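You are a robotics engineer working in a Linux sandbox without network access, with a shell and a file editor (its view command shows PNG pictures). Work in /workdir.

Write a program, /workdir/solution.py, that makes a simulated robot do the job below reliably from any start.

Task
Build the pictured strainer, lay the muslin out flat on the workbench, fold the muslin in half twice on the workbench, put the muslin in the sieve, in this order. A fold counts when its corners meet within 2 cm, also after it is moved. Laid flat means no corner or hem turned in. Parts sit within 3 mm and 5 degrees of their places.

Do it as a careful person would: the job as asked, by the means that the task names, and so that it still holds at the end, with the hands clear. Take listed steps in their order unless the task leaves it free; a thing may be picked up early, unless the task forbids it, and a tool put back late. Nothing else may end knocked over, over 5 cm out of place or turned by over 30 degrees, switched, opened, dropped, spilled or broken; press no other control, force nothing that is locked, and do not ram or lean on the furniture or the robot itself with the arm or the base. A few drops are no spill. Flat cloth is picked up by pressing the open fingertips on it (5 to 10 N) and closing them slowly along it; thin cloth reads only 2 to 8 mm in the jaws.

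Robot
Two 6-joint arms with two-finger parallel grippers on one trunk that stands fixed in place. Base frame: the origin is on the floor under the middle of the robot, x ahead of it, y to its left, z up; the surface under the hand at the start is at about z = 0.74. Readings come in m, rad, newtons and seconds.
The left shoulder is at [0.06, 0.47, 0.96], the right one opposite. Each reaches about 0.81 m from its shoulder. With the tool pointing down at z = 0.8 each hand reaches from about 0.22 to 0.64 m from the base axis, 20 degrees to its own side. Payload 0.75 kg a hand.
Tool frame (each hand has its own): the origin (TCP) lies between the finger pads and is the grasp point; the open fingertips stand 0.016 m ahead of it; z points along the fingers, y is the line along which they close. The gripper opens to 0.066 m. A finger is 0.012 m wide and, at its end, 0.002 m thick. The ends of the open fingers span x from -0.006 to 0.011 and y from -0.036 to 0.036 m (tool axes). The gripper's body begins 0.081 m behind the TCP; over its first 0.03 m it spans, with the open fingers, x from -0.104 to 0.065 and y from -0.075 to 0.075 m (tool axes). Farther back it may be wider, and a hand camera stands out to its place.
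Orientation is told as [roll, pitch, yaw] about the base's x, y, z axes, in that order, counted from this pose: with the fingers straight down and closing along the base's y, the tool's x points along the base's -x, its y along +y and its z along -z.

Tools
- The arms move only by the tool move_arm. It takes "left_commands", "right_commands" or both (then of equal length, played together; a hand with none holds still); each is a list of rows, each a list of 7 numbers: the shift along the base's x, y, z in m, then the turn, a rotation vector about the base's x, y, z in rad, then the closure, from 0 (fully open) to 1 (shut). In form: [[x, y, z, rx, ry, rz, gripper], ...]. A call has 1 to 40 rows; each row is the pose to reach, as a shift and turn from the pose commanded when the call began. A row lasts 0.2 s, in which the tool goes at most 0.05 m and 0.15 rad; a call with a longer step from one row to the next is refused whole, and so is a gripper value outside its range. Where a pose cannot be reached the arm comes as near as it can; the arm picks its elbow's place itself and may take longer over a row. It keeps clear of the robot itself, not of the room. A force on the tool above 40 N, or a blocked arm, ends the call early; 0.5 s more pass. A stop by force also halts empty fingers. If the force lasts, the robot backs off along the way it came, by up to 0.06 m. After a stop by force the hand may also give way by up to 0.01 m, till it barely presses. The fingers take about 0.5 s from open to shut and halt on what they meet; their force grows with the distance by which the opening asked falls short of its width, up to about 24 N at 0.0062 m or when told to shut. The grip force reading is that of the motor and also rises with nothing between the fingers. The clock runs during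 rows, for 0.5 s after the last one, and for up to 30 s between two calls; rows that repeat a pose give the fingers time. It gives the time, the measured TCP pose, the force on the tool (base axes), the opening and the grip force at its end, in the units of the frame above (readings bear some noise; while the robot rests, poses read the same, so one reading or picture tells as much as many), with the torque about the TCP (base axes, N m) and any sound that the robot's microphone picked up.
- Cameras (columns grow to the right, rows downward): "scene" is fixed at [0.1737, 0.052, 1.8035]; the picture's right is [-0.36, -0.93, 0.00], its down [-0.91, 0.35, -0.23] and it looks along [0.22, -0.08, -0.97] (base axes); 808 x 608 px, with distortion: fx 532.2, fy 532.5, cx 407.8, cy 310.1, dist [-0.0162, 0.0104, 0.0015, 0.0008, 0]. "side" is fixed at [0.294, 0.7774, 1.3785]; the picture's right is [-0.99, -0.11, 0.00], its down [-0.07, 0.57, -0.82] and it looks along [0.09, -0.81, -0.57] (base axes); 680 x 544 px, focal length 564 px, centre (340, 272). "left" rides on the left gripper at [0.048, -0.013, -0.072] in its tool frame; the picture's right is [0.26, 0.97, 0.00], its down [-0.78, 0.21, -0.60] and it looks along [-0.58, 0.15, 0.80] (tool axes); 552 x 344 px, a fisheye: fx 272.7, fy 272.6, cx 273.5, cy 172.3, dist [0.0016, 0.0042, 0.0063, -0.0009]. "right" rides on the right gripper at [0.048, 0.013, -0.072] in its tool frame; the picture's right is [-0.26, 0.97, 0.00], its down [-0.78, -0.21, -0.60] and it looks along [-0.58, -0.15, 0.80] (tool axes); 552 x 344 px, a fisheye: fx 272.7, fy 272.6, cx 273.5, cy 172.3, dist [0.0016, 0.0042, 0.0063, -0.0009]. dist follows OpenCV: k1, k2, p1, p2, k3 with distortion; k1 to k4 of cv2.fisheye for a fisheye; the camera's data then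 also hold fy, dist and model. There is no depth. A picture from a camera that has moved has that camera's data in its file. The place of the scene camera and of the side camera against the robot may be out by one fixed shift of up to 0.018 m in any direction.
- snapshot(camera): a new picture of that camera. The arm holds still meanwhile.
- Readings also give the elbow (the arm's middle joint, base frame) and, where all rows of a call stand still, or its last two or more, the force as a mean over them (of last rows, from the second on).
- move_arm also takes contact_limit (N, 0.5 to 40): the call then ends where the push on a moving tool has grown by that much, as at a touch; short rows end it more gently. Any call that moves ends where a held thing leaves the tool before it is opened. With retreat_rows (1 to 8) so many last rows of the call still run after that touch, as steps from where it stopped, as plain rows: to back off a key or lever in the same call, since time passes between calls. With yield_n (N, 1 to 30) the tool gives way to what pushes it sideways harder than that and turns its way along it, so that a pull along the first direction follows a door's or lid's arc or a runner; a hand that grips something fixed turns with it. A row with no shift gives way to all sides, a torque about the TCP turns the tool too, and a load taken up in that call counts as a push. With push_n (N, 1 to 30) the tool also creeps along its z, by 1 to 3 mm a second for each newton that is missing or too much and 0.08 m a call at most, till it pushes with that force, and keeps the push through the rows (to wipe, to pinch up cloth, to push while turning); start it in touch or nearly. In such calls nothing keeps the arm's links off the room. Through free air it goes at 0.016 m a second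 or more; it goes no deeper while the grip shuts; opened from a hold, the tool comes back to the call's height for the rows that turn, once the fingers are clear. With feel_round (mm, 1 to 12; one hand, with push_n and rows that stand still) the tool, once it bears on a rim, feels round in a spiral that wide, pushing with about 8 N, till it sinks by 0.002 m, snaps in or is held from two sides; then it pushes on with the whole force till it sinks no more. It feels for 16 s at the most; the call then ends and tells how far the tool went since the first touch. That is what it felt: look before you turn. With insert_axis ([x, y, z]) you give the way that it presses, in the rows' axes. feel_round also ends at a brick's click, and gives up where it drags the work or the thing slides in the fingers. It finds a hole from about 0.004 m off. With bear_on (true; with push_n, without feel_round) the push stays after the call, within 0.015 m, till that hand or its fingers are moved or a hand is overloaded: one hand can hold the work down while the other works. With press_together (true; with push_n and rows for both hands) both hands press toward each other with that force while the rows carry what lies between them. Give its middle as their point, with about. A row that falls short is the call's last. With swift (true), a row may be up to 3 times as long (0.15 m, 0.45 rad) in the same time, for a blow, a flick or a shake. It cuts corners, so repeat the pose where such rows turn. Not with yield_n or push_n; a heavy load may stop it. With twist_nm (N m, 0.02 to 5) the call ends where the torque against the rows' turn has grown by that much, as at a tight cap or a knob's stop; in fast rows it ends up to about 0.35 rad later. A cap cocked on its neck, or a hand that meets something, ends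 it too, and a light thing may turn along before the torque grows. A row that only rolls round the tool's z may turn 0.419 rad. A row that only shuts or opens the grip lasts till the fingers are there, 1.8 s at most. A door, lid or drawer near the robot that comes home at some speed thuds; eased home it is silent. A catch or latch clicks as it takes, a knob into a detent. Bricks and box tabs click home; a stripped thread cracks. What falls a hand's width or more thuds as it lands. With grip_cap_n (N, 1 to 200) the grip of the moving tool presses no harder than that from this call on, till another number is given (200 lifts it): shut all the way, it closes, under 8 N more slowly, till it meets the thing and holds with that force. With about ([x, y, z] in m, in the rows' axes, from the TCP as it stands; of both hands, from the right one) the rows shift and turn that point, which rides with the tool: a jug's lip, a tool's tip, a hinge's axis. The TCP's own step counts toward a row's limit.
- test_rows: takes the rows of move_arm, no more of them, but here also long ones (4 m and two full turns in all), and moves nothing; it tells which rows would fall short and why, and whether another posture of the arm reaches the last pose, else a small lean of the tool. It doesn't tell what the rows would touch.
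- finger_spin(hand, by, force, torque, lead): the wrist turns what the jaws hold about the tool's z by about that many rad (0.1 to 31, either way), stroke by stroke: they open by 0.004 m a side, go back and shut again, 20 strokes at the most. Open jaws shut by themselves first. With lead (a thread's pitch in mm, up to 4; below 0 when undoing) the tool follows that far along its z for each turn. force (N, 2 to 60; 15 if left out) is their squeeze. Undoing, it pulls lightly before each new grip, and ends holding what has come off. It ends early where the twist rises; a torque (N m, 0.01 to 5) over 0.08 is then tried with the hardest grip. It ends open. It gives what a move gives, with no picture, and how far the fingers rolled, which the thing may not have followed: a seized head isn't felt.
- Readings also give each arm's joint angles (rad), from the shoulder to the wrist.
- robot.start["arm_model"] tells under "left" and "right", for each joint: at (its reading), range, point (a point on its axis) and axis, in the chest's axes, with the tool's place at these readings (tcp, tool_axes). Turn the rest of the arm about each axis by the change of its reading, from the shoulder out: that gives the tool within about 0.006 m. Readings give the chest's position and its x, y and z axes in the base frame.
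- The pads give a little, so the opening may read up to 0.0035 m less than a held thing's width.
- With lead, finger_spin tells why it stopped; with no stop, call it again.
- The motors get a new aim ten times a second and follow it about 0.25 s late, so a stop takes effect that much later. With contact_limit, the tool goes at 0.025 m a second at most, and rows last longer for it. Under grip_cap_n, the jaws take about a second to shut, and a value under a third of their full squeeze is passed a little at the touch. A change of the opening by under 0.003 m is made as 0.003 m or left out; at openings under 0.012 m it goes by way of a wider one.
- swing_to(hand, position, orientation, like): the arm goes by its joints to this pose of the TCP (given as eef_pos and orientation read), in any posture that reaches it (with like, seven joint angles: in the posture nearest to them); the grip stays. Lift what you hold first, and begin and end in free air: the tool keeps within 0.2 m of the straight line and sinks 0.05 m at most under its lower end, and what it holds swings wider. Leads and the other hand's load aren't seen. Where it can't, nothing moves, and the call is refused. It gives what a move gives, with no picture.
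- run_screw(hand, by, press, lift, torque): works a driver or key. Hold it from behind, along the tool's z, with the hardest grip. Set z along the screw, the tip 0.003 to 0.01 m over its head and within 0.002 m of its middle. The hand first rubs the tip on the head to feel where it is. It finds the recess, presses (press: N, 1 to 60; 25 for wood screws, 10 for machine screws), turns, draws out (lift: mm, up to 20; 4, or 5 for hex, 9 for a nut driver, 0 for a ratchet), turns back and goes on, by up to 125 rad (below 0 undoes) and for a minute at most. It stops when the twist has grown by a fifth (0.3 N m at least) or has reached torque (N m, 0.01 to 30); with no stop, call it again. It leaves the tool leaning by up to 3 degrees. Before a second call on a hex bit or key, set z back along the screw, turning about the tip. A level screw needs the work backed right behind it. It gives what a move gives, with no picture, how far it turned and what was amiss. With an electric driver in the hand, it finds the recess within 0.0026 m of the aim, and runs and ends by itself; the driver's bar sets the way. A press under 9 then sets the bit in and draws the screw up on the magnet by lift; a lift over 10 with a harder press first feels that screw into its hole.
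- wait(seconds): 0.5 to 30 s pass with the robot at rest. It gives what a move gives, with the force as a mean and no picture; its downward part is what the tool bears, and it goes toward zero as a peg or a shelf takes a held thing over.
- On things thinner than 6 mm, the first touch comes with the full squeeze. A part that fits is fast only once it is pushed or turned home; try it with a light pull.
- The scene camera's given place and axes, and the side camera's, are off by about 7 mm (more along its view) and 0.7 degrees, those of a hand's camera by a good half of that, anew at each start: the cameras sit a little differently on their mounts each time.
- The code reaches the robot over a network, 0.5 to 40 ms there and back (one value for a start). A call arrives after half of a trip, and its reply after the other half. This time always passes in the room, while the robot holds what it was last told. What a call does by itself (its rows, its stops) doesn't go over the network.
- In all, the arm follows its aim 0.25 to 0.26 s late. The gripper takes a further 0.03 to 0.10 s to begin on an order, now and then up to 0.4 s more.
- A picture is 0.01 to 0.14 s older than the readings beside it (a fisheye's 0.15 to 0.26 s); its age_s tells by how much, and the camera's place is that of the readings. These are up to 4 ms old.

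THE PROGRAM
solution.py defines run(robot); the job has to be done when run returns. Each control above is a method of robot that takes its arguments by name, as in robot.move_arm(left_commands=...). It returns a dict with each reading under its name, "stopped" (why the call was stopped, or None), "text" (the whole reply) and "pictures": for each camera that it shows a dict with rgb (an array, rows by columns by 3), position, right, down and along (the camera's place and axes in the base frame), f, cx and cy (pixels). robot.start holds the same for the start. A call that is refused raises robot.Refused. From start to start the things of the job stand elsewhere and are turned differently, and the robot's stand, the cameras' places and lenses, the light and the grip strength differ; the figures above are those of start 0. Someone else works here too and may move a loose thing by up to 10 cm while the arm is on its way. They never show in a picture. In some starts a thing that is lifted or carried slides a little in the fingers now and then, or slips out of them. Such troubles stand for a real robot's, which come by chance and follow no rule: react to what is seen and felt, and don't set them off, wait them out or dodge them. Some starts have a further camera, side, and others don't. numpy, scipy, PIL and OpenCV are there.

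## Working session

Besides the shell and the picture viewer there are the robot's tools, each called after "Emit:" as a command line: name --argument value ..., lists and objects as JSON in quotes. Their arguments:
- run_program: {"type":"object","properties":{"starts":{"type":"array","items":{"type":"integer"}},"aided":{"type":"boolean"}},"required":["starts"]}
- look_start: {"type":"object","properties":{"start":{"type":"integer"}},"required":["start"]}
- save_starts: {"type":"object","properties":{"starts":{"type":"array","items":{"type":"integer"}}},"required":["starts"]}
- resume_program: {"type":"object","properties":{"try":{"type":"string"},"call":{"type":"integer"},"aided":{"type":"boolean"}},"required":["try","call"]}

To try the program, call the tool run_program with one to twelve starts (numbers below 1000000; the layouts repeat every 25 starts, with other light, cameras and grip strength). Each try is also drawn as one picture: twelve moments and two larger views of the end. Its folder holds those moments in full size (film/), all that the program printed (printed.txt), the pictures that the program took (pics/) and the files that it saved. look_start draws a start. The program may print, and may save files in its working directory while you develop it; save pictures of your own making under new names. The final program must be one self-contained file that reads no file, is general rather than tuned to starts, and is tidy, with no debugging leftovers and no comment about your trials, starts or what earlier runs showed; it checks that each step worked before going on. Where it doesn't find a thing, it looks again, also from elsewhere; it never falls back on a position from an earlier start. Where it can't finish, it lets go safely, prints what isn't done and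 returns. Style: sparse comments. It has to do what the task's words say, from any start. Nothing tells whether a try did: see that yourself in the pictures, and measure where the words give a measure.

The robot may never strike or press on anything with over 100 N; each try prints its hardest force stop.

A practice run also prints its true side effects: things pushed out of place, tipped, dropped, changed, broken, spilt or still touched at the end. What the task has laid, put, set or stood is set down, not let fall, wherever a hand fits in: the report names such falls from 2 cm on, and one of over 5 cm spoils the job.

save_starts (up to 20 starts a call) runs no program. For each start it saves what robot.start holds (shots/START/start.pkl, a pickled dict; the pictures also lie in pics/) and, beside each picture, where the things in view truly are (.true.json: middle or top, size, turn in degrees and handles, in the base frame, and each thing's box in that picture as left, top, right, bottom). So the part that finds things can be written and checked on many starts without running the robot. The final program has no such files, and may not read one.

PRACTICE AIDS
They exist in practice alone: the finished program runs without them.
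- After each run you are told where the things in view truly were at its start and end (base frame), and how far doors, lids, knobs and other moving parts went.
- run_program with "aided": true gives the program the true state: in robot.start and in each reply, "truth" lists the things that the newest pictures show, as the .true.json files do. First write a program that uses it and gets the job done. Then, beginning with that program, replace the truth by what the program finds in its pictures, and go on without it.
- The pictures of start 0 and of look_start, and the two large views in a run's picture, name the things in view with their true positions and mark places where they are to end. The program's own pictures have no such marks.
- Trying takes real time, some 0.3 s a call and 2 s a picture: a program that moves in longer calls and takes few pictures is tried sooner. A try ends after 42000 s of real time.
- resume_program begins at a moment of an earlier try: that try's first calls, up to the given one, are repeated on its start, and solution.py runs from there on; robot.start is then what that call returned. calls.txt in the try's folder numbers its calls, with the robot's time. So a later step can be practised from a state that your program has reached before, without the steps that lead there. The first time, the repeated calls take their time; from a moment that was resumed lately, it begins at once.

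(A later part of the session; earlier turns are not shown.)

```bash
cd /workdir && sed -n 1,430p src/fold.py
```

```text
class Pinch:
    """Where the fingertips press, counted from the hem inward; how much lower the outer one stands; the force;
    the inner one's share of the closing; and the openings between which the hold is good."""

    def __init__(self, outer, inner, lower, force=7.0, share=0.0, good=(0.00115, GAPE)):
        self.inner, self.gap, self.rock = inner, inner - outer, -lower / (inner - outer)
        self.force, self.share, self.good = force, share, good


AT_HEM = [Pinch(-0.006, 0.024, 0.0006), Pinch(-0.007, 0.028, 0.0013), Pinch(-0.009, 0.038, 0.002)]
TOP_LAYER = [Pinch(0.01, depth, 0.0, 7.0, 0.5) for depth in (0.038, 0.044, 0.054)]
BOTH_LAYERS = [Pinch(-0.005, depth, lower, 11.0, good=(0.0017, 0.0065)) for depth, lower in ((0.035, 0.0016), (0.041, 0.0026), (0.041, 0.0005))]
FOR_HEAP = [(1, AT_HEM, (0, -1)), (-1, TOP_LAYER, (1, 0)), (-1, TOP_LAYER, (1, 0)), (0, TOP_LAYER, (1, 0))]
FOR_STRIP, FOR_PACKET = [(1, TOP_LAYER, (-0.5, -1)), FOR_HEAP[1]], [(0, TOP_LAYER, (-1, 0.3))]
STRIP, PACKET = (SIDE + 0.004, SIDE / 2 - 0.002), (SIDE / 2 + 0.006,) * 2
GYRATION = 0.146
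WIPES = [Pinch(depth - 0.064, depth, -0.004, 5.0) for depth in (0.108, 0.08, 0.058)]


class Grip:
    """How a hand pinched the cloth: where, how deep, its lean, and its closing line's skew to the normal of the held edge."""

    def __init__(self, arm, T, p, e, normal, depth):
        (yaw, tilt), bearing = yaw_and_tilt(T), arm.bearing(p)
        self.p, self.e, self.normal, self.depth = p, e, normal, depth
        self.skew = wrap(heading(e) - heading(normal))
        self.yaw, self.lean, self.rock = bearing + wrap(yaw - bearing) - self.skew, tilt @ toward(yaw), tilt @ toward(yaw + np.pi / 2)

    def face(self, normal):
        self.yaw, self.normal = self.yaw + wrap(heading(normal) - heading(self.normal)), normal

    def attitude(self, way=None):
        """Yaw and tilt that leave the cloth untwisted while it hangs, or while it runs from the fingers along a way."""
        if way is None:
            return self.yaw, self.lean * toward(self.yaw) + np.clip(self.skew, -1.2, 1.2) * turned(self.normal, np.pi / 2)
        skew = self.skew * np.sign(way @ self.normal)
        self.e = turned(way, np.clip(skew, -0.5, 0.5))
        return self.yaw + skew, turned(np.array([self.lean, self.rock]), self.yaw + skew)


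class Scoop:
    """A hand slanting along the bench's edge, so that its lower finger can dip beside it and pass under a jutting corner.

    The wrist may be nearly straight in this stance, so its joints are held still."""
    BITE, DROOP, STACK, ASKEW = 0.026, 0.009, 0.015, 0.35
    FINGER = np.array([[x * (0.0065 + 0.42 * back), y * (0.002 + 0.28 * back), -back] for x in (-1, 1) for y in (0, 1) for back in np.arange(0, 0.06, 0.002)])

    def __init__(self, arm, place, ahead, yaw, slant, roll):
        R = spin(2, yaw) @ spin(1, roll) @ rot([-slant, 0, 0]) @ DOWN
        self.arm, self.R, self.dip = arm, spin(2, heading(ahead)) @ R, min(-GAPE * R[2, 1] - self.STACK, self.DROOP - self.BITE * R[2, 2])
        finger, bite = self.FINGER @ R.T, (self.DROOP - self.dip) / R[2, 2]
        self.out, self.under = finger[finger[:, 2] < self.dip, 0].max() + 0.002, 0.012 + self.dip * R[1, 2] / R[2, 2]
        self.jut = 0.032 + 0.6 * max(self.out - 0.015, 0)
        self.q = arm.ik(self.placed(self.R, place - self.out * ahead, -self.dip))
        self.cost = 0.3 * self.out + 0.6 * max(self.out - 0.015, 0) - bite + 0.01 * (roll + abs(yaw - 0.6) - slant)
        self.angles = np.round([yaw, slant, roll], 2)

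    @staticmethod
    def placed(R, xy, height, opening=GAPE):
        return frame(R, at(xy, BENCH + height) - R @ [0, opening / 2, TIP])

    def pose(self, xy, height, opening=GAPE, eased=0.0):
        """The hand's pose with its lower fingertip at a place; as eased goes to 1 the wrist goes over into a well bent posture."""
        q = self.q.copy()
        roll, pitch = np.interp(eased, [0, 0.3, 1], [q[3], q[3], 0]), np.interp(eased, [0, 0.3, 1], [q[4], max(q[4], 0.25), 0.5])
        q[3:] = roll, pitch, q[3] + q[5] - roll
        for _ in range(10):
            q[:3] = (q + self.arm.ik(self.placed(self.arm.fk(q)[:3, :3], xy, height, opening)))[:3] / 2
        return self.arm.fk(q)

    def way_out(self, start, end, opening=GAPE):
        return [self.pose(p[:2], p[2], opening, t) for p, t in zip(np.linspace(start, end, 11), np.linspace(0, 1, 11))]


class Bench:
    """The free part of the bench: finds the muslin on it, and pinches, leads, drags and smooths it."""
    NEAR, FAR, EDGE, END = -0.232, 0.17, -0.12, -0.55
    BRINK = -0.241

    def __init__(self, job):
        self.job, self.rig = job, job.rig
        self.left, self.right = job.rig.arms
        self.bench = job.board @ inv(BOARD_FROM_STAND)
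        self.ahead, self.leftward = self.bench[:2, 0], self.bench[:2, 1]
        self.plan = Plan(self.bench[:2, 3] + [-0.34, -0.66], self.bench[:2, 3] + [0.28, -0.02], 0.001)
        u, w = self.local(self.plan.grid()).transpose(2, 0, 1)
        self.zone = (u > self.NEAR) & (u < self.FAR) & (w < self.EDGE) & (w > self.END)
        self.hands = Hands(self.rig, self.obstacles())
        self.home, self.grips = self.choose_home(), {}

    def world(self, uw):
        return apply(self.bench, at(uw, 0.0))[..., :2]

    def local(self, xy):
        return apply(inv(self.bench), at(xy, 0.0))[..., :2]

    def strainer(self):
        tall = SEAT - BOARD + SIEVE_TALL
        points = [square(SIEVE, z, STEP, n=16).points for z in (tall, tall - 0.024, tall - 0.048, 0.02)]
        points += [[[a * 0.1, b * 0.1, z] for a, b in CORNERS for z in np.arange(0.03, 0.11, 0.015)]]
        return apply(self.job.stand, np.vstack(points))

    def obstacles(self):
        around = [np.linspace([self.NEAR, self.END - 0.01, 0.045], [self.FAR, self.END - 0.01, 0.045], 30),
                  np.linspace([-0.18, -0.06, 0.012], [-0.18, 0.18, 0.012], 16)]
        around += [np.linspace([self.FAR + 0.02 + 0.3 * z, self.END, z], [self.FAR + 0.02 + 0.3 * z, 0.1, z], 40) for z in (0.05, 0.12, 0.19, 0.26)]
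        return np.vstack([self.strainer(), apply(self.bench, np.vstack(around))])

    def choose_home(self):
        """Where the muslin's near left corner is to lie, so that both hands get to their places and the scene camera sees all of it."""
        u, w = np.meshgrid(np.arange(self.NEAR + 0.016, -0.16, 0.004), np.arange(self.END + SIDE + 0.052, self.EDGE - 0.02, 0.004))
        A = self.world(np.stack([u, w], -1).reshape(-1, 2))
        needs = (self.left, 0, 0.68), (self.left, SIDE * self.ahead, 0.775), (self.right, SIDE * self.ahead, 0.69)
        spare = np.min([reach - norm(A + d - arm.shoulder[:2]) for arm, d, reach in needs], 0)
        eye, top = self.rig.scene_pose[:3, 3], self.strainer()
        shadow = self.local(eye + (top - eye) * (BENCH - eye[2]) / (top - eye)[:, 2:])[:, 1].min()
        return A[np.argmax(np.minimum(spare, 0) - 0.1 * norm(A - self.world([-0.19, -0.18])) - np.maximum(0.25 - A[:, 0], 0)
                           - 0.3 * np.clip(w.ravel() + 0.015 - shadow, 0, 0.03))]

    def follow_strainer(self):
        sieve, seen = find_sieve(self.rig.look(None, 'strainer'), SEAT)
        if seen > 0.45:
            self.job.stand = level(flat(sieve), BOARD)
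            self.hands.obstacles = self.obstacles()

    def make_room(self):
        """Pushes the strainer a little back on its board, by the socket of its near right leg, if the left hand has to lean past it."""
        arm, stand = self.right, self.job.stand
        way = unit(stand[:3, 0] + stand[:3, 1])
        length = min((0.048 - self.local(stand[:2, 3])[0]) / (way[:2] @ self.ahead), 0.1)
        if length > 0.015 and norm(self.home + 0.15 * self.ahead - self.left.shoulder[:2]) > 0.685:
            socket = apply(stand, [-SOCKET, -SOCKET, 0.02]) - 0.0135 * way
            track = (-0.06, 0.22, 0.3), (-0.04, 0.12, 0.97), (-0.02, 0.03, 0.97), (-0.012, 0, 0.97)
            path = [arm.hold(socket + d * way + z * UP, lean=lean) for d, z, lean in track]
            self.rig.go(arm, *path, grip=1 - 0.02 / GAPE)
            self.rig.go(arm, arm.hold(socket + length * way, lean=0.97), step=0.006, gain=0)
            self.rig.go(arm, *path[::-1], self.job.rest(arm))
            self.follow_strainer()
            self.home = self.choose_home()

    def silhouette(self, view, height):
        clear = creamy(view) * (1 - cover(view, self.strainer()))
        mask = largest((self.plan.draw(view, BENCH + height, clear) > 0.5) & self.zone)
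        bare = self.plan.draw(view, BENCH + height, green(view))
        return Patch(self.plan, mask, np.maximum(bare, ~self.zone)) if mask is not None and mask.sum() > 2000 else None

    def see(self, tag='', height=0.003):
        """The muslin from the scene camera, or from the right hand's if something hides a part of it."""
        patch = self.silhouette(self.rig.look(None, tag), height)
        if patch is None or np.sum(~patch.free) > 30:
            middle = self.home + SIDE / 2 * (self.ahead - self.leftward)
            eye = at(middle - 0.1 * toward(self.right.bearing(middle)), BENCH + 0.47)
            self.rig.go(self.right, peer(self.right, eye, at(middle, BENCH)), step=0.048, grip=0.0)
            patch = self.silhouette(self.rig.look(self.right, 'overview'), height) or patch
        if patch is None:
            raise Failure('the muslin is not on the free part of the bench')
        return patch

    def close_up(self, arm, xy, tag='above'):
        view, plan = self.rig.look(arm, tag), Plan(xy - 0.06, xy + 0.06, 0.0005)
        cloth, bare = (plan.draw(view, BENCH + 0.002, layer * (1 - fingers(view))) for layer in (creamy(view), green(view)))
        mask = largest((cloth > 0.5) & (self.local(plan.grid())[..., 0] > self.BRINK + 0.004))
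        return Patch(plan, mask, bare) if mask is not None and mask.sum() > 400 else None

    @staticmethod
    def cleared(view, places, share):
        """Whether cloth is left on no more than about this share of a grid of places."""
        pixels = view.project(at(places, BENCH + 0.002))
        print('  left behind', round(sample(creamy(view), pixels).mean(), 2), round(sample(green(view), pixels).mean(), 2))
        return sample((1 - share) * creamy(view) - share * green(view), pixels).mean() < 0.05

    def wish(self, arm, xy, height, yaw=None, lean=0.25, **options):
        """Fingertips over a place, leaning a little away from the other hand."""
        yaw = arm.bearing(xy) if yaw is None else yaw
        return Wish(at(xy, BENCH + height), yaw, lean * np.cos(yaw - self.facing(arm, xy)) * toward(yaw), **options)

    def facing(self, arm, xy):
        return heading(toward(arm.bearing(xy)) - 0.5 * arm.side * self.leftward)

    def visit(self, poses, height=0.07, **options):
        """Takes empty hands to poses, over the top of whatever is in the way."""
        routes = {}
        for arm, T in poses.items():
            a, b = arm.tip, tip_of(T)
            path = self.local(a + np.linspace(0, 1, 20)[:, None] * (b - a))
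            z = BENCH + (0.22 if np.any((path[:, 1] > -0.15) & (path[:, 0] > -0.2)) else height) * (norm((b - a)[:2]) > 0.06)
            routes[arm] = [at(a, max(a[2], z)), at(b, max(b[2], z))], T
        return self.hands.travel(routes, 0.048, **options)

    def withdraw(self, *arms):
        spots = {self.left: self.world([-0.25, 0.11]), self.right: self.world([-0.15, -0.58])}
        poses = self.hands.stances({arm: self.wish(arm, spots[arm], 0.25) for arm in arms or self.rig.arms})
        self.visit(poses, 0.1, grip=0.2)
        for arm, T in poses.items():
            if not arm.synced:
                self.rig.swing(arm, T)

    def aim(self, T, corner, depth):
        """T shifted to where the inner finger is to press near a corner, and the closing line into the cloth."""
        e = T[:2, 1] * np.sign(T[:2, 1] @ corner.inward + 1e-9)
        return shifted(T, at(corner.p + depth * unit(corner.inward + e) - tip_of(T)[:2], 0.0)), at(e, 0.0)

    def grasps(self, corners, how):
        def work(T, corner):
            T, e = self.aim(T, corner, depth)
            return [shifted(rocked(T, e, how.rock), -d * e) for d in (how.gap / 2, how.share * how.gap)]

        wishes, depth = {}, how.inner
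        for arm, c in corners.items():
            turn = np.clip(c.slant, -0.7, 0.7)
            p, facing = c.p + 0.7 * depth * turned(c.inward, turn / 2), self.facing(arm, c.p)
            yaw = facing + wrap(heading(c.inward) + turn - np.pi / 2 - facing, np.pi)
            wishes[arm] = self.wish(arm, p, 0, yaw, 0.0, level=True, turns=(-1.05 - turn, 1.05 - turn), flip=True, work=lambda T, c=c: work(T, c))
        return {arm: self.aim(T, corners[arm], depth) for arm, T in self.hands.stances(wishes, True).items()}

    def can_pinch(self, corners, how=AT_HEM[0]):
        try:
            return bool(self.grasps(corners, how))
        except Failure:
            return False

    def stroke(self, grasps, how, gaps, lift):
        """Presses the fingertips down while they shut or open through these gaps, one of them staying where it is."""
        gaps = np.r_[[gaps[0]] * 4, gaps, [gaps[-1]] * 3]
        poses = {arm: [shifted(rocked(T, e, how.rock), (g / 2 + how.share * (how.gap - g)) * (how.rock * UP - e)) for g in gaps]
                 for arm, (T, e) in grasps.items()}
        self.rig.move({arm: [shifted(way[0], z * UP) for z in (0.02, 0.004)] for arm, way in poses.items()}, 0.02, grip=1 - gaps[0] / GAPE)
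        poses = {arm: [shifted(way[0], 0.002 * UP), *way[1:]] for arm, way in poses.items()}
        push = np.r_[0, 0, 0.2, 0.55, np.ones(len(gaps) - 5), 0.3][:, None] * -how.force * UP
        self.rig.play(poses, {arm: 1 - gaps / GAPE for arm in poses}, {arm: push for arm in poses}, dogged=True)
        self.rig.move({arm: [shifted(way[-1], lift * UP)] for arm, way in poses.items()}, 0.014, dogged=True, gain=0)

    def pinch(self, corners, how, box):
        """Finds each corner again from close by and pinches it; gives the corners as found."""
        grasps, found = self.grasps(corners, how), {}
        self.visit({arm: shifted(T, 0.03 * UP - 0.02 * at(T[:2, 2], 0.0) - 0.7 * how.inner * e) for arm, (T, e) in grasps.items()}, grip=0.2)
        for arm, corner in corners.items():
            near = self.close_up(arm, corner.p + 0.02 * corner.inward)
            found[arm] = near.confirm(corner, 0.012 if corner.turn == np.pi / 2 else 0.006) if near else corner
            T, e = grasps[arm] = self.aim(grasps[arm][0], found[arm], how.inner)
            offset = near.align(box, 0.012)[0] - box[0] if near and box is not None else 0
            self.grips[arm] = Grip(arm, T, tip_of(T)[:2] - offset, e[:2], turned(corner.inward, corner.slant), how.inner)
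        self.stroke(grasps, how, np.linspace(how.gap, 0, 7), 0.016)
        dev_pinch(self, grasps, how)
        return found

    @staticmethod
    def holds(arm, least=0.0006, most=GAPE):
        return arm.grip == 1 and least < arm.width < most

    def take(self, corners, ways, box=None):
        for how in ways:
            if self.can_pinch(corners, how):
                corners = {arm: c for arm, c in self.pinch(corners, how, box).items() if not self.holds(arm, *how.good)}
                if not corners:
                    return
                self.release(*corners)
        raise Slip

    def release(self, *arms):
        """Opens the hands away from the cloth, so that its tips fall outward. A hem between two hands is slackened first, or it would snap back."""
        if len(arms) > 1 and all(map(self.holds, arms)):
            self.rig.play({arm: [shifted(arm.pose, 0.0015 * unit(self.rig.other(arm).tip - arm.tip))] * 2 for arm in arms}, gain=0)
        plans = {}
        for arm in arms:
            outward, slant = at(unit(arm.pose[:2, 1]), 0.0) * -np.sign(arm.pose[:2, 1] @ self.grips[arm].e), abs(arm.pose[2, 1])
            track = np.array([(4, 0), (8, 0), (8, 0), (12, 10), (15, 40)]) + slant * np.array([(0, 5), (0, 10), (15, 12), (20, 0), (20, 0)])
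            plans[arm] = [shifted(arm.pose, d * outward + z * UP) for d, z in track / 1000]
        self.rig.play(plans, {arm: [1 - 0.024 / GAPE] * 5 for arm in arms}, gain=0, dogged=True)

    def slide(self, places, gap=0.064, turn=0.0):
        """Presses the right hand's fingertips on the cloth and slides it over the bench through some places, turning evenly on the way."""
        arm, start = self.right, places[0]
        steps = np.vstack([start] + [np.linspace(a, b, int(norm(b - a) / 0.013) + 2) for a, b in zip(places, places[1:])] + [places[-1]] * 2)
        moves = np.diff(steps, axis=0, prepend=[start])
        turns = turn * np.cumsum(norm(moves)) / (norm(moves).sum() + 1e-6)

        def way(T):
            return [level([*p, a]) @ level([*-start, 0]) @ T for p, a in zip(steps, turns)]

        wish = self.wish(arm, start, 0.001, heading(self.ahead) + 0.3 - turn, 0.0, level=True, turns=(-0.6, 1.2), work=lambda T: way(T)[::-2])
        T = self.hands.stances({arm: wish})[arm]
        self.visit({arm: shifted(T, 0.04 * UP)}, grip=1 - gap / GAPE)
        self.rig.go(arm, shifted(T, 0.002 * UP), step=0.015)
        self.rig.play({arm: way(T)}, forces={arm: [-2 * UP, *at(150 * moves[1:-1], -5.0), -UP]}, dogged=True)
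        if turn:
            self.rig.play({arm: [shifted(way(T)[-1], at(np.clip(places[-1] - arm.tip[:2], -0.01, 0.01), 0.0))] * 2}, forces={arm: [-4 * UP, -UP]}, dogged=True)
        print('  slide', len(places), mm(self.local(places[-1]) - self.local(start)), round(np.degrees(turn)), 'miss', mm(self.local(arm.tip[:2]) - self.local(places[-1])))
        self.rig.go(arm, shifted(way(T)[-1], 0.04 * UP), step=0.015, dogged=True, gain=0)

    def lead(self, tracks, way=None, step=0.035, **options):
        """Leads hands that hold cloth through places over the bench; at the end the cloth hangs, or runs along a way."""
        ends = self.hands.stances({arm: Wish(track[-1] + BENCH * UP, *self.grips[arm].attitude(way)) for arm, track in tracks.items()})
        paths = self.hands.route({arm: ([p + BENCH * UP for p in track[:-1]], ends[arm]) for arm, track in tracks.items()})
        strainer = self.strainer()
        room = min(gap_to(between(A, B, t), strainer) for arm, path in paths.items() for A, B in zip([arm.pose, *path], path) for t in (0.33, 0.67, 1))
        if room < 0:
            print('  ROOM', mm(room))
        if room < -0.008 or self.rig.move(paths, step, gain=0.8 * (len(tracks) < 2), **options)['stopped'] or not all(map(self.holds, tracks)):
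            raise Slip
        for _ in range(2):
            if any(not arm.synced and apart(arm.pose, T)[0] > 0.008 for arm, T in ends.items()) and way is not None:
                print('  again', *[mm(apart(arm.pose, T)[0]) for arm, T in ends.items()])
                self.rig.move({arm: [T] for arm, T in ends.items()}, step, gain=0.1)

    def draw(self, starts, along, track, way=None, step=0.03):
        """Leads hands from their starts through steps along a direction and up."""
        self.lead({arm: [p + at(d * along, h) for d, h in track] for arm, p in starts.items()}, way, step)

    def hoist(self, places):
        """Lifts the held cloth to hang from some places, and lets it come to rest."""
        self.lead({arm: [at(arm.tip, max(arm.tip[2] - BENCH, 0.03)), at(0.6 * arm.tip + 0.4 * p, 0.7 * p[2]), p] for arm, p in places.items()}, rest=4)

    def put_down(self):
        """Draws whatever still hangs from a hand out over the bench toward home, and lets go."""
        arms, diagonal = [arm for arm in self.rig.arms if self.holds(arm)], unit(self.ahead - self.leftward)
        if any(arm.tip[2] > BENCH + 0.045 for arm in arms):
            arm, other = arms[-1], self.rig.other(arms[-1])
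            self.rig.jaws({other: 0.04})
            self.withdraw(other)
            track = [arm.tip + 0.05 * UP] + [at(self.home + d * diagonal, BENCH + h) for d, h in ((0.24, 0.37), (0.24, 0.3), (0.04, 0.04))]
            self.hands.travel({arm: (track, self.hands.stances({arm: self.wish(arm, self.home + 0.022 * diagonal, 0.015)})[arm])}, 0.035)
            arms = [arm]
        if arms:
            self.release(*arms)
        self.withdraw()


class Folder(Bench):
    def __init__(self, job):
        super().__init__(job)
        self.tolerance, self.creased = 0.0, np.zeros(4)

    def pair(self, first, second, hand):
        """Corners for the left and the right hand; hand is 1 if the cloth lies to the left of the edge between them."""
        return {self.left: first.slanted(hand * np.pi / 4), self.right: second.slanted(-hand * np.pi / 4)}

    def take_edge(self, corners, box=None, ways=AT_HEM):
        self.take(corners, ways, box)
        for grip in self.grips.values():
            grip.face(np.sign(corners[self.left].slant) * self.ahead)

    def stretch(self):
        """Draws the hanging cloth taut, moving the right hand out until it trails its command; gives the span to keep."""
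        arm, start = self.right, self.right.pose
        room = min(self.local(arm.tip)[1] - self.END - 0.03, 0.36 - norm(self.left.tip - arm.tip))
        for d in np.arange(0.02, room, 0.02):
            self.rig.go(arm, shifted(start, at(-d * self.leftward, 0.0)), step=0.014, gain=0)
            lag = d + (arm.pose - start)[:2, 3] @ self.leftward
            DEV.setdefault('lags', []).append(int(mm(lag)))
            if not all(map(self.holds, self.rig.arms)):
                raise Slip
            if lag > 0.006:
                break
        print('  stretch', DEV.pop('lags', ''), mm(norm(self.left.tip - arm.tip)))
        return norm(self.left.tip - arm.tip) - 0.004

    def lay(self):
        """Hangs the cloth from both hands and draws it out over the bench toward the robot."""
        first, length = at(self.home + 0.02 * self.ahead - 0.012 * self.leftward, 0.0), SIDE - 0.018
        far = max([length] + [d for d in length + np.arange(0, 0.07, 0.005) if norm(first[:2] + d * self.ahead - self.left.shoulder[:2]) < 0.8
                              and self.local(first)[0] + d < self.FAR - 0.03])
        top, across = first + at(far * self.ahead, length + 0.025), at(-self.leftward, 0.0)
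        self.hoist({self.left: top, self.right: top + np.clip(norm(self.left.tip - self.right.tip), 0.19, 0.21) * across})
        span, short = self.stretch(), at(self.left.tip - top, 0.0)
        dev_hang(self)
        track = first + np.array([short + at((far - 0.01) * self.ahead, length), at(0.025 * self.ahead, 0.024), 0.012 * UP])
        self.lead({self.left: track, self.right: track + (span - np.array([[0], [0.006], [0.01]])) * across}, self.ahead, 0.03)

    def drape(self, places):
        """Draws the lower half of the cloth up over the bench's edge; from these places it would hang down to home."""
        out = self.NEAR - 0.024 - self.local(self.home)[0]
        self.hoist({arm: p + at(out * self.ahead, 0.025) for arm, p in places.items()})
        track = [(out, -0.06), (0.05, -0.075), (0.11, -0.09), (SIDE / 2 + 0.012, -0.095), (SIDE / 2 + 0.004, 0.01 - SIDE / 2)]
        self.draw(places, self.ahead, track, None, 0.025)

    def spread(self, hand, ways, side):
        """Lays a heap out by the corner at home and the one furthest to a side, or by that one alone if hand is 0.

        Whichever corner hung lowest lies furthest away afterwards."""
        print('  spread', hand)
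        self.creased = np.array([1, 1, 0, 0])
        for attempt in range(4):
            patch = self.see('heap', 0.01)
            corners = patch.corners()
            first = max(corners, key=lambda c: c.p @ (0.5 * self.leftward - 0.85 * self.ahead) + 0.012 * c.turn)
            seconds = sorted(corners, key=lambda c: -self.local(c.p) @ side - 0.004 * c.turn)
            if not hand:
                self.take({self.right: seconds[0]}, ways)
                self.rig.go(self.right, shifted(self.right.pose, 0.06 * UP))
                break
            for second in seconds[:3 if attempt > 1 and norm(first.p - self.home) < 0.035 else 1]:
                if self.can_pinch(self.pair(first, second, hand), ways[0]):
                    self.take_edge(self.pair(first, second, hand), None, ways)
                    return self.lay()
            shift = self.home - first.p + 0.02 * first.inward
            shift -= max(self.local(patch.rim + shift)[:, 1].max() + 0.004 - self.EDGE, 0) * self.leftward
            if not attempt and norm(shift) > 0.03:
                start = patch.middle + (0.1 * patch.area / SIDE ** 2 - 0.01) * unit(shift)
                self.slide([start, start + shift], 0.045)
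            else:
                self.slide([first.p + 0.022 * first.inward, self.home + 0.012 * (self.ahead - self.leftward)], 0.013)
            self.withdraw(self.right)

    def shove(self, middle, area, shift, turn, lead):
        """Slides and turns the cloth, pressing so far beside its middle that it follows as one piece; gives where points go."""
        def moved(p, t=1.0):
            return middle + t * turned(shift, (t - 1) * turn / 2) + turned(p - middle, t * turn)

        aside = GYRATION * area * turn / (norm(shift) + 1e-6)
        start = middle + turned(np.array([lead, -aside]), heading(shift) - turn / 2)
        gap = np.clip(np.sqrt(area) - 2 * abs(aside) - 0.05, 0.02, 0.064)
        self.slide([moved(start, t) for t in np.linspace(0, 1, 2 + int(abs(turn) / 0.2))], gap, turn + 1e-6)
        return moved

    @property
    def berth(self):
        return self.home + max(self.NEAR + 0.024 - self.local(self.home)[0], 0.004) * self.ahead

    def way_home(self, patch, box, anchor):
        """The shift of the cloth's middle and the turn that square it up, with a point of it at home."""
        turn = wrap(heading(self.ahead - self.leftward) - heading(box[2] - box[0]))
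        goal = self.berth - max(self.local(self.berth + turned(patch.rim - anchor, turn))[:, 1].max() + 0.008 - self.EDGE, 0) * self.leftward
        return goal + turned(patch.middle - anchor, turn) - patch.middle, turn

    def bring_home(self, patch, box):
        """Slides and turns the cloth till the box's first corner is at home; gives its new silhouette and box."""
        for _ in range(7):
```

```bash
cd /workdir && sed -n 430,850p src/fold.py
```

```text
        for _ in range(7):
            shift, turn = self.way_home(patch, box, patch.tips(box)[0].p)
            if norm(shift) < 0.01 and abs(turn) < 0.06:
                break
            step = turn / np.ceil(abs(turn) / 0.9 + 1e-6)
            least = GYRATION * np.sqrt(patch.area) * abs(step) / 0.37
            shifts = max(norm(shift) * (step == turn), least) * toward(heading(shift) + np.arange(24) * np.pi / 12).T
            u, w = self.local(patch.middle + shifts[:, None] + turned(patch.rim[::5] - patch.middle, step)).T
            crowding = np.maximum([w - self.EDGE, self.END - w, u - self.FAR, self.BRINK - 0.085 - u], 0).max((0, 1))
            self.shove(patch.middle, patch.area, shifts[np.argmin(norm(shifts - shift) + 4 * crowding)], step, 0.06 - 0.03 * abs(step))
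            self.withdraw(self.right)
            patch = self.see('moved')
            box = patch.square(turned(unit(box[0] - box[2]), step))
            print('  moved', round(patch.area / SIDE ** 2, 2), mm(self.local(box[0]) - self.local(self.home)), round(np.degrees(self.way_home(patch, box, box[0])[1])))
        return patch, box

    def turn(self, patch, box, first):
        """Brings another corner of the cloth home."""
        print('  turn', first)
        self.creased = np.roll(self.creased, -first)
        return self.bring_home(patch, np.roll(box, -first, 0))

    def iron(self, patch, box, depth):
        """Lets so much of the cloth hang over the bench's edge and draws it home by its far hem; that undoes tucks and pleats."""
        normal = unit((box[2:] - box[:2]).mean(0))
        hem, (shift, turn) = patch.tip(box[2:].mean(0), -normal).p, self.way_home(patch, box, box[0])
        length = np.percentile((hem - patch.rim) @ normal, 85)
        end = patch.middle + shift + turned(hem - 0.035 * normal - patch.middle, turn)
        first = shift + (self.BRINK + min(SIDE - 0.045, max(length - 0.025, SIDE - 0.075)) - 0.035 - self.local(end)[0]) * self.ahead
        start = hem - 0.035 * normal
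        if norm(first) > 0.015:
            start = self.shove(patch.middle, patch.area, first, np.clip(turn, *np.array([-7, 7]) * norm(first)), 0.03)(start)
        out = min(self.BRINK + max(length - depth, 0.085) - 0.035, self.local(start)[0])
        self.slide([start, *self.world([[u, self.local(end)[1]] for u in (out, out, self.local(self.berth)[0] + SIDE - 0.035)])])

    def edge_from_home(self, patch, box, hand):
        """The corners at the ends of the near or of the left side, if the hands can pinch them."""
        tips = patch.tips(box)
        corners = self.pair(tips[0], tips[hand], hand)
        return corners if self.local(np.array([tips[0].p, tips[hand].p]))[:, 0].min() > self.NEAR + 0.004 and self.can_pinch(corners) else None

    def flatten(self, first):
        """Works on the muslin until it lies flat; gives its near corners and its box.

        Corners that have been pinched tend to curl under, so they are kept on the side that is to be held."""
        spreads = itertools.chain(first, itertools.cycle(FOR_HEAP))
        tried, last, limit, turns = set(), np.inf, 0.011, 3
        for _ in range(60):
            patch = self.see('state')
            box, share = patch.square(self.leftward - self.ahead), patch.area / SIDE ** 2
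            faults = np.maximum(patch.flaws(box) - 0.005, [patch.bluntness(tip) for tip in patch.tips(box)])
            dev_state(self, patch, box, faults)
            near, smooth = faults[:2].max(), share > 0.9 and faults.max() < limit
            back = turns and min((0, 1, -1), key=lambda k: np.roll(self.creased, -k)[2:].sum())
            corners = smooth and not back and self.edge_from_home(patch, box, 1)
            if corners:
                return corners, box
            if 0.02 < near < last - 0.008:
                tried &= {'turn'}
            last, limit = near, min(limit + 0.001 * (faults.max() < 0.025), 0.018)
            with contextlib.suppress(Slip):
                if smooth and back:
                    tried, turns = set(), turns - 1
                    self.turn(patch, box, back)
                elif smooth and 'home' not in tried:
                    tried.add('home')
                    self.bring_home(patch, box)
                elif share > 0.8 and np.sum(self.local(patch.rim)[:, 0] < self.NEAR + 0.002) > 25:
                    print('  pull')
                    self.shove(patch.middle, patch.area, 0.05 * self.ahead, 0.0, 0.07)
                elif share > 0.58 and near > 0.009 and 'iron' not in tried:
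                    tried.add('iron')
                    print('  iron')
                    self.iron(patch, box, min(0.05 + 1.6 * near, 0.12))
                elif share < 0.64:
                    tried = set()
                    self.spread(*next(spreads))
                elif limit < near < 0.025 and 'wipe' not in tried:
                    tried.add('wipe')
                    for tip, fault in zip(patch.tips(box), faults[:2]):
                        if fault > limit:
                            print('  wipe')
                            self.wipe(tip, WIPES[2:])
                elif share > 0.9 and max(faults.max(), limit) < 0.016:
                    limit = 0.016
                elif faults[2:].max() > limit and 'turn' not in tried:
                    tried = {'turn'}
                    self.turn(patch, box, -1 if faults[3] > faults[2] else 1)
                else:
                    tried = set()
                    self.relay(patch, box, faults)
            self.put_down()
        raise Failure('the muslin does not lie flat')

    def relay(self, patch, box, faults):
        """Lays the cloth out anew by its best side, which is first turned to be the near or the left one."""
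        costs = faults - 0.012 * self.creased
        first, hand = min(itertools.product((0, 1, -1), (1, -1)), key=lambda way: costs[way[0]] + costs[sum(way)] + 0.012 * abs(way[0]))
        print('  relay', first, 'A' if hand > 0 else 'B')
        corners = not first and self.edge_from_home(patch, box, hand) or self.edge_from_home(*self.turn(patch, box, first), hand)
        if not corners:
            return self.spread(*FOR_HEAP[0])
        self.creased = np.r_[1, 1, self.creased[[2, -hand]]]
        self.take_edge(corners)
        self.lay()

    def lay_half(self, runs, width):
        """Drapes the cloth until its lower half lies square and smooth on the bench; gives the corners of that half."""
        goal = self.berth + np.array([[0, 0], [width, 0], [width, 0.1], [0, 0.1]]) @ [-self.leftward, self.ahead]
        heights = SIDE - np.array([0.022, 0.016])
        for k in range(5):
            self.drape({arm: at(self.home - runs[arm] * self.leftward, h) for arm, h in zip(self.rig.arms, heights)})
            patch = self.silhouette(self.rig.look(None, 'half'), 0.003)
            if patch is None:
                raise Slip
            hem = patch.align(goal, 0.04, 0.04, (3, 0, 1))
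            tips = [patch.confirm(Corner(p, unit(self.ahead - arm.side * self.leftward)), 0.03) for arm, p in zip(self.rig.arms, hem)]
            flaws = patch.flaws(hem + [[0], [0], [0.1], [0.1]] * unit(hem[3] - hem[0]), 0.07)[:2]
            leads = ([tip.p for tip in tips] - goal[:2]) @ self.ahead
            dev_half(self, tips, flaws, leads)
            if max(flaws.max(), np.ptp(leads), -leads.min(), self.local(tips[0].p)[1] - self.EDGE + 0.017) < 0.014 + 0.002 * k:
                break
            heights -= np.clip(0.6 * leads, -0.02, 0.02)
        return dict(zip(self.rig.arms, tips)), unit(hem[[1, 3]] - hem[0])

    def land(self, tips, axes, insets, span, early):
        """Brings the hands down near the lower half's corners, watching them; gives how far each was dragged along on the way."""
        seen = []
        for d, h in (0.03, 0.036), (0.011, 0.01), (0, 0):
            spots = {arm: tip.p + insets[arm] @ axes - early[arm] * (d / 0.03) ** 0.5 * axes[1] for arm, tip in tips.items()}
            excess = max(norm(spots[self.left] - spots[self.right]) - span, 0) / 2 * axes[0]
            self.draw({arm: at(p + arm.side * excess, 0.012) for arm, p in spots.items()}, axes[1], [(d, h)], axes[1], 0.01 + 0.4 * d)
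            for arm, tip in tips.items():
                near = self.close_up(arm, tip.p + 0.02 * tip.inward, 'land')
                tips[arm] = near.confirm(tip, 0.02 + d / 6) if near else tip
            seen.append([tip.p @ axes[1] for tip in tips.values()])
        print('  land', *mm(np.diff(seen, axis=0)).T)
        return dict(zip(tips, np.subtract(seen[0], seen[-1])))

    def first_fold(self, corners, box):
        """Lifts the near edge, lays the lower half of the cloth down and sets the held corners on its corners."""
        self.take_edge(corners, box)
        runs, width = {arm: (grip.p - box[0]) @ unit(box[1] - box[0]) for arm, grip in self.grips.items()}, norm(box[1] - box[0])
        insets = {arm: np.array([runs[arm], self.grips[arm].depth]) / 2 + more
                  for arm, more in zip(self.rig.arms, ([-0.001, 0.006], [0.001 - width / 2, 0.003]))}
        span, early = norm(self.left.tip - self.right.tip) + 0.004, {self.left: 0.0, self.right: 0.005}
        for _ in range(3):
            dragged = [arm for arm, d in self.land(*self.lay_half(runs, width), insets, span, early).items() if d > 0.011]
            if not dragged:
                break
            early.update({arm: early[arm] + 0.007 for arm in dragged})
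        dev_held(self)
        self.release(self.left, self.right)
        dev_tips(self, 'raw1')
        self.withdraw()

    def folded(self, size, first):
        """The cloth's silhouette and box, if it lies neatly folded to this size."""
        patch = self.see('folded', 0.005)
        box = patch.quad(first)
        misfit, flaws = norm(np.roll(box, -1, 0) - box) - size * 2, patch.flaws(box)
        print('  folded', mm(misfit), mm(flaws))
        if max(np.abs(misfit).max(), flaws.max() + 0.001) > self.tolerance:
            raise Slip
        return patch, box

    def split(self, arm):
        """Whether the upper layer's corner has flopped forward, into what should be the shadow of the raised end."""
        view, inner = self.rig.look(arm, 'split'), -np.sign(arm.pose[2, 1])
        light = sample(np.float32(view.rgb).mean(-1), view.project(apply(arm.pose, at(np.mgrid[0.025:0.05:0.001, 0:0.1:0.001].T * [1, inner], 0.012))))
        print('  split', np.mean(light[15:30] > 0.88 * np.percentile(light[40:], 85)).round(2))
        return np.mean(light[15:30] > 0.88 * np.percentile(light[40:], 85)) > 0.6

    def second_fold(self):
        """Lays the right end of the strip over on its left end."""
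        arm = self.right
        for ways in (BOTH_LAYERS, BOTH_LAYERS[1:], BOTH_LAYERS[1:]):
            patch, box = self.folded(STRIP, self.leftward - self.ahead)
            along, normal = unit(box[1] - box[0]), turned(unit(box[2] - box[1]), np.pi / 2)
            self.take({arm: patch.tip(box[1] + 0.066 * unit(box[2] - box[1]), normal)}, ways, box)
            grip, p = self.grips[arm], self.grips[arm].p
            tilt = 0.85 * np.sign(toward(grip.yaw + grip.skew + np.pi / 2) @ along)
            grip.rock += tilt
            for step in (0.02, 0.044), (0.08, 0.044):
                self.draw({arm: at(p, 0.0)}, -along, [step], along, 0.015)
                dev_wings(self, 'raised', along)
            split = self.split(arm)
            grip.rock -= tilt
            self.draw({arm: at(p, 0.0)}, -along, [(0.135, 0.032)], along, 0.015)
            dev_wings(self, 'rolled', along)
            vacated = box[1] + np.mgrid[0.015:0.05:0.002, 0.005:0.065:0.002].T @ unit(box[[0, 2]] - box[1])
            if not split and self.cleared(self.rig.look(arm, 'rolled'), vacated, 0.1):
                break
            self.draw({arm: at(p, 0.0)}, -along, [(0.1, 0.042), (0.05, 0.048), (0, 0.012)], along, 0.015)
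            self.put_down()
        else:
            raise Slip
        spot = ((box[1] - p) @ along + 0.007) * along + cross(along, p - box[1]) * unit(box[3] - box[0])
        seen, stub = self.silhouette(self.rig.look(None, 'stub'), 0.003), box[[0, 0, 3, 3]] + [[0], [0.1], [0.1], [0]] * along
        stub = seen.align(stub, 0.025, 0.04, (2, 3, 0)) if seen else stub
        print('  stub', mm(self.local(stub[0]) - self.local(box[0])))
        for d, h in (0.04, 0.016), (0.012, 0.014), (0, 0.012), (0, 0):
            self.draw({arm: at(stub[0] + spot, 0.02)}, along, [(d, h)], along, 0.01 + 0.4 * d)
            near = h and self.close_up(arm, stub[0] + spot, 'land')
            stub = near.align(stub, 0.015) if near else stub
        dev_wings(self, 'held2', along)
        self.release(arm)
        dev_tips(self, 'raw2')
        box = self.comb(stub[[0, 0, 3, 3]] + [[0], [SIDE / 2], [SIDE / 2], [0]] * unit(stub[1] - stub[0]))
        dev_tips(self, 'comb')
        box = self.smooth_packet(box)
        dev_tips(self, 'wiped')
        self.comb(box, 0.105)

    def see_packet(self, box, tag='packet'):
        self.withdraw(self.right)
        view = self.rig.look(None, tag)
        patch = self.silhouette(view, 0.005)
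        for reach in (0.025, 0.01) if patch else ():
            box = patch.align(box, reach, 0.1, (1, 2, 3))
        return view, box

    def comb(self, box, depth=0.09):
        """Lets the packet's loose corners hang over the bench's edge and draws them back, so that turned-in ones fall open."""
        turn = wrap(heading(self.ahead) - heading(box[2] - box[0]))
        if abs(turn) > 0.3:
            box = self.shove(box.mean(0), (SIDE / 2) ** 2, -0.025 * self.ahead - 0.035 * self.leftward, turn, 0.015)(box)
        box = self.see_packet(box, 'turned')[1]
        start, tip = box[2] + 0.055 * unit(box[0] - box[2]), self.local(box[0])[0]
        self.slide([start + (u - tip) * self.ahead for u in (tip, *[self.BRINK - depth] * 3, self.BRINK + 0.03)])
        return self.see_packet(box + (self.BRINK + 0.03 - tip) * self.ahead, 'combed')[1]

    def smooth_packet(self, box):
        """Strokes the upper half out to its two loose corners; one that is flipped back shows by its shadow."""
        for k in range(4):
            view, box = self.see_packet(box)
            along, away = axes = unit(box[[1, 3]] - box[0])
            places = box[0] + np.mgrid[0:SIDE / 2:0.001, 0:SIDE / 2:0.001].T @ axes
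            light = ndimage.gaussian_filter(sample(np.float32(view.rgb).mean(-1), view.project(at(places, BENCH + 0.006))), 1.5)
            shade = (light < 0.92 * ndimage.grey_closing(light, 21))[:, 22:110]
            near, far = shade[16:60].sum() > 300, shade[70:122].sum() > 350
            print('  shade', shade[16:60].sum(), shade[70:122].sum(), '#', view.number)
            if k == 2 or (k and not near and not far):
                return box
            if far:
                self.wipe(Corner(box[3], turned(-away, 0.55)), WIPES)
            if near or not k:
                self.wipe(Corner(box[0] + 0.008 * away, turned(along, 0.45)), WIPES)

    def wipe(self, corner, strokes):
        """Pins the cloth with one finger and strokes it toward a corner with the other."""
        for how in [how for how in strokes if self.can_pinch({self.right: corner}, how)]:
            grasps = self.grasps({self.right: corner}, how)
            self.visit({arm: shifted(T, 0.045 * UP) for arm, (T, e) in grasps.items()}, grip=0.8)
            self.stroke(grasps, how, np.linspace(0.013, how.gap, 7), 0.045)

    def plan_scoop(self, w):
        """The best way to scoop under a hem that crosses the bench's edge at w."""
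        arm, angles = self.left, np.mgrid[0.1:0.91:0.1, 0.52:0.95:0.07, 0:0.65:0.08].reshape(3, -1).T
        scoops = sorted((Scoop(arm, self.world([self.BRINK, w - 0.01]), self.ahead, *a) for a in angles), key=lambda scoop: scoop.cost)
        for spare, scoop in itertools.product((0.003, -0.002, -0.007), scoops):
            outer, inner = self.world([[self.BRINK - scoop.out - spare, w + d] for d in (0.016, -scoop.under)])
            poses = scoop.way_out(*self.lookout(w))[::-1]
            poses += [scoop.pose(outer, -scoop.dip), scoop.pose(inner, -scoop.dip), scoop.pose(inner - 0.01 * self.leftward, 0.006, 0)]
            body = np.vstack([apply(T, HAND_CORNERS[16:]) for T in poses[-3:]])
            if (body[:, 0].min() > 0.11 and np.all((body[:, 2] > BENCH + 0.011) | (self.local(body)[:, 0] < self.BRINK - 0.012))
                    and np.all(scoop.q - arm.errors > LOW + 0.05) and scoop.q[3] + scoop.q[5] < 0
                    and min(gap_to(T, self.hands.obstacles) for T in poses) > 0.002 and dev_count() and self.rig.allows(arm, poses)):
                print('  stance', spare, scoop.angles, mm([scoop.out, scoop.dip, scoop.under]), scoop.q[3:].round(2), DEV.pop('count', 0))
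                return scoop
        raise Failure('there is no room to pick the folded muslin up')

    def lookout(self, w):
        """Where the left hand sees the bench's edge at w from, and a place above that."""
        return at(self.world([self.BRINK - 0.006, w + 0.05]), 0.03), at(self.world([self.BRINK + 0.015, w + 0.03]), 0.1)

    def see_brink(self, w):
        """Where the left hand's camera has a hem that crosses the bench's edge near w."""
        view, (u, v) = self.rig.look(self.left, 'brink'), np.mgrid[0.002:0.008:0.0005, 0.03:-0.06:-0.0005]
        cloth = sample(np.float32(creamy(view)), view.project(at(self.world(np.stack([self.BRINK + u, w + v], -1)), BENCH + 0.001)))
        hem = np.argmax(np.cumsum(0.5 - cloth.mean(0)))
        print('  brink', mm(v[0, hem]), '#', view.number)
        return np.array([self.BRINK, w + v[0, hem]]) if 16 < hem < 110 else None

    def jut(self, box, goal):
        """Slides the packet till its loose corners jut over the bench's edge, pressing so far off its middle that they come to lead."""
        for _ in range(4):
            turn = wrap(Scoop.ASKEW + heading(self.ahead - self.leftward) - heading(box[2] - box[0]))
            turn = np.clip(turn, *np.array([-8, 8]) * norm(goal - box[0]))
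            moved = self.shove(box.mean(0), (SIDE / 2) ** 2, goal - turned(box[0] - box.mean(0), turn) - box.mean(0), turn, 0.015)
            box = self.see_packet(moved(box), 'jut')[1]
            dev_jut(self, box[0], goal, box)
            if np.all(np.abs(self.local(box[0]) - self.local(goal)) < [0.004, 0.01]):
                break
        return box

    def pick_up(self):
        w = min(self.local(self.home)[1], self.EDGE - 0.048)
        scoop = self.plan_scoop(w)
        for thickest in 0.0055, 0.007, 0.01, 0.01:
            patch, box = self.folded(PACKET, 0.3 * self.leftward - self.ahead)
            box = self.jut(patch.align(box, 0.01, 0.1, (1, 2, 3)), self.world([self.BRINK - scoop.jut, w - scoop.jut * scoop.ASKEW]))
            way_out = scoop.way_out(*self.lookout(w))
            self.visit({self.left: way_out[-1]}, grip=0.0)
            self.rig.play({self.left: way_out[::-1]})
            spot = self.see_brink(w)
            held, whole = (False, False) if spot is None else self.scoop(scoop, spot, unit(box[2] - box[0]), thickest)
            if whole:
                return
            self.rig.play({self.left: way_out})
            self.withdraw(self.left)
            self.slide([box.mean(0) + d * self.ahead for d in (0.015, 0.085)])
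            self.withdraw(self.right)
            dev_tips(self, 'back')
            if held:
                break
        raise Slip

    def scoop(self, scoop, spot, inward, thickest):
        """Takes the loose corners by their faces, with one finger passing under them.

        Tells whether they were held without bunching, and whether no layer stayed behind; otherwise it has let go again."""
        arm, out, dip, under = self.left, scoop.out, scoop.dip, scoop.under
        track = [(out, -0.03, 0.015, GAPE)] + [(out, -0.012, h, GAPE) for h in (0.003, -0.012, -dip)]
        track += [(out - 0.005, d, -dip, GAPE) for d in np.linspace(-0.003, under, 3)]
        track += [(out - 0.005 * (1 - t), under + 0.01 * t, (dip + 0.009) * t - dip, GAPE - 0.034 * t) for t in np.linspace(0, 1, 6)]
        track += [(*track[-1][:3], gap) for gap in (0.026, 0.02, 0.013, 0.006, 0, 0, 0)]
        poses = [scoop.pose(self.world(spot - [u, d]), h, gap) for u, d, h, gap in track]
        self.rig.play({arm: poses[:7]}, gain=0, dogged=True)
        dev_low(self, spot)
        self.rig.play({arm: poses[7:]}, {arm: [1 - row[3] / GAPE for row in track[7:]]}, gain=0, dogged=True)
        dev_scooped(self)
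        self.grips[arm] = grip = Grip(arm, arm.pose, arm.tip[:2], -unit(arm.pose[:2, 1]), inward, scoop.BITE)
        lift = [scoop.pose(grip.p + t * t * 0.04 * inward, 0.009 + t * 0.041, 0.0) for t in (0.25, 0.5, 0.75, 1)]
        self.rig.play({arm: lift + lift[-1:]}, gain=0, dogged=True)
        beneath = self.world(spot + np.mgrid[0.003:0.013:0.001, -0.035:-0.005:0.001].T)
        held = self.holds(arm, most=thickest)
        if held and self.cleared(self.rig.look(arm, 'lifted'), beneath, 0.5):
            self.rig.play({arm: scoop.way_out(at(grip.p + 0.04 * inward, 0.05), at(grip.p + 0.05 * inward, 0.13), 0.0)})
            return True, True
        self.rig.play({arm: lift[::-1] + poses[-1:]}, gain=0, dogged=True)
        self.rig.play({arm: [poses[k] for k in (12, 12, 11, 1, 0)]}, {arm: [0.3] * 5}, gain=0, dogged=True)
        return held, False

    def carry(self):
        """Lifts the packet by its loose corners and lays it in the sieve, with the hand slanting as it did when it took them."""
        arm, length, mesh = self.left, SIDE / np.sqrt(2) - 0.028, SEAT + MESH - BENCH
        way = unit(self.ahead - self.leftward)
        way = max(unit(np.array(CORNERS) @ self.job.stand[:2, :2].T), key=lambda d: d @ way)
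        self.draw({arm: at(arm.tip, 0.0)}, way, [(0.01, length), (0, mesh + length + 0.06)], None, 0.025)
        dev_tips(self, 'up')
        self.grips[arm].face(way)
        end = at(self.job.stand[:2, 3] - (length / 2 - 0.026) * way - 0.006 * turned(way, np.pi / 2) - 0.01 * self.leftward - 0.015 * self.ahead, mesh)
        self.draw({arm: end}, way, [(length + 0.012, length + 0.06), (length + 0.012, length + 0.02)])
        side(self.rig, 'hang')
        self.draw({arm: end}, way, [(length + 0.008, length), (length - 0.02, length - 0.012), (0.35 * length, 0.5 * length), (0.008, 0.035)], way, 0.02)
        e, down = at(-unit(arm.pose[:2, 1]), 0.0), end + (BENCH + 0.01) * UP - arm.tip
        T = shifted(rocked(arm.pose, e, np.arcsin(-arm.pose[2, 1]) - 0.6), down)
        self.rig.go(arm, T, step=0.012)
        self.rig.look(arm, 'laid')
        dev_tips(self, 'down')
        track = np.array([(0, 0), (0, 0), (10, 2), (22, 8), (32, 18), (36, 50)]) / 1000
        self.rig.play({arm: [shifted(T, h * UP - d * e - 0.01 * T[:3, 1]) for d, h in track]}, {arm: [1 - 0.02 / GAPE] * len(track)}, gain=0, dogged=True)

    def over_sieve(self):
        """The square millimetres of the sieve that the muslin covers, counted from the sieve's middle."""
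        view, grid = self.rig.look(None, 'final'), np.mgrid[-0.13:0.13:0.001, -0.13:0.13:0.001].T
        cloth = sample(creamy(view), view.project(at(apply(self.job.stand, at(grid, 0.0)), SEAT + MESH + 0.01)))
        mask = largest((cloth > 0.97) & (np.abs(grid).max(-1) < SIEVE))
        return np.zeros((0, 2)) if mask is None else grid[mask]

    def in_sieve(self):
        """Whether the packet lies inside the sieve's rim, still folded."""
        cells = self.over_sieve()
        share, on_rim = len(cells) * 4e-6 / SIDE ** 2, np.sum(np.abs(cells).max(-1) > SIEVE - 0.002)
        print('  in sieve', round(share, 2), on_rim)
        return 0.92 < share < 1.1 and on_rim < 80

    def fetch(self):
        """Takes the muslin back to the bench if it is in the sieve."""
        arm = self.left
        for how in TOP_LAYER[1:] * 2:
            cells = self.over_sieve()
            if len(cells) < 3000:
                return
            spot = apply(self.job.stand, at(np.clip(np.median(cells, 0), -0.06, 0.06), 0.0))[:2]
            T = self.hands.stances({arm: self.wish(arm, spot, SEAT + MESH - BENCH, lean=0.0, level=True)})[arm]
            self.grips[arm], e = Grip(arm, T, spot, T[:2, 1], T[:2, 1], how.inner), T[:3, 1]
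            self.visit({arm: shifted(T, 0.08 * UP)}, grip=0.3)
            self.stroke({arm: (shifted(T, how.gap / 2 * e), e)}, how, np.linspace(how.gap, 0, 7), 0.03)
            print('  fetch', round(arm.width * 1000, 1))
            with contextlib.suppress(Slip):
                self.hoist({arm: at(spot, 0.4)})
            self.put_down()

    def work(self):
        """Flattens, folds and stows the muslin; begins again, a little less strictly, wherever it has come out untidy."""
        self.make_room()
        self.withdraw()
        first = []
        for attempt in range(12):
            self.job.done, self.tolerance = 1, 0.0075 + 0.0001 * attempt ** 2
            try:
                corners, box = self.flatten(first)
                self.job.done, first = 2, FOR_STRIP
                self.first_fold(corners, box)
                self.second_fold()
                dev_tips(self, 'fold2')
                self.job.done, first = 3, FOR_PACKET
                self.follow_strainer()
                self.pick_up()
                self.carry()
                self.withdraw()
                dev_tips(self, 'end')
                if self.in_sieve() and dev_enough(self):
                    return
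            except Slip:
                self.put_down()
            self.fetch()
            self.follow_strainer()
        raise Failure('the muslin keeps coming undone')
```

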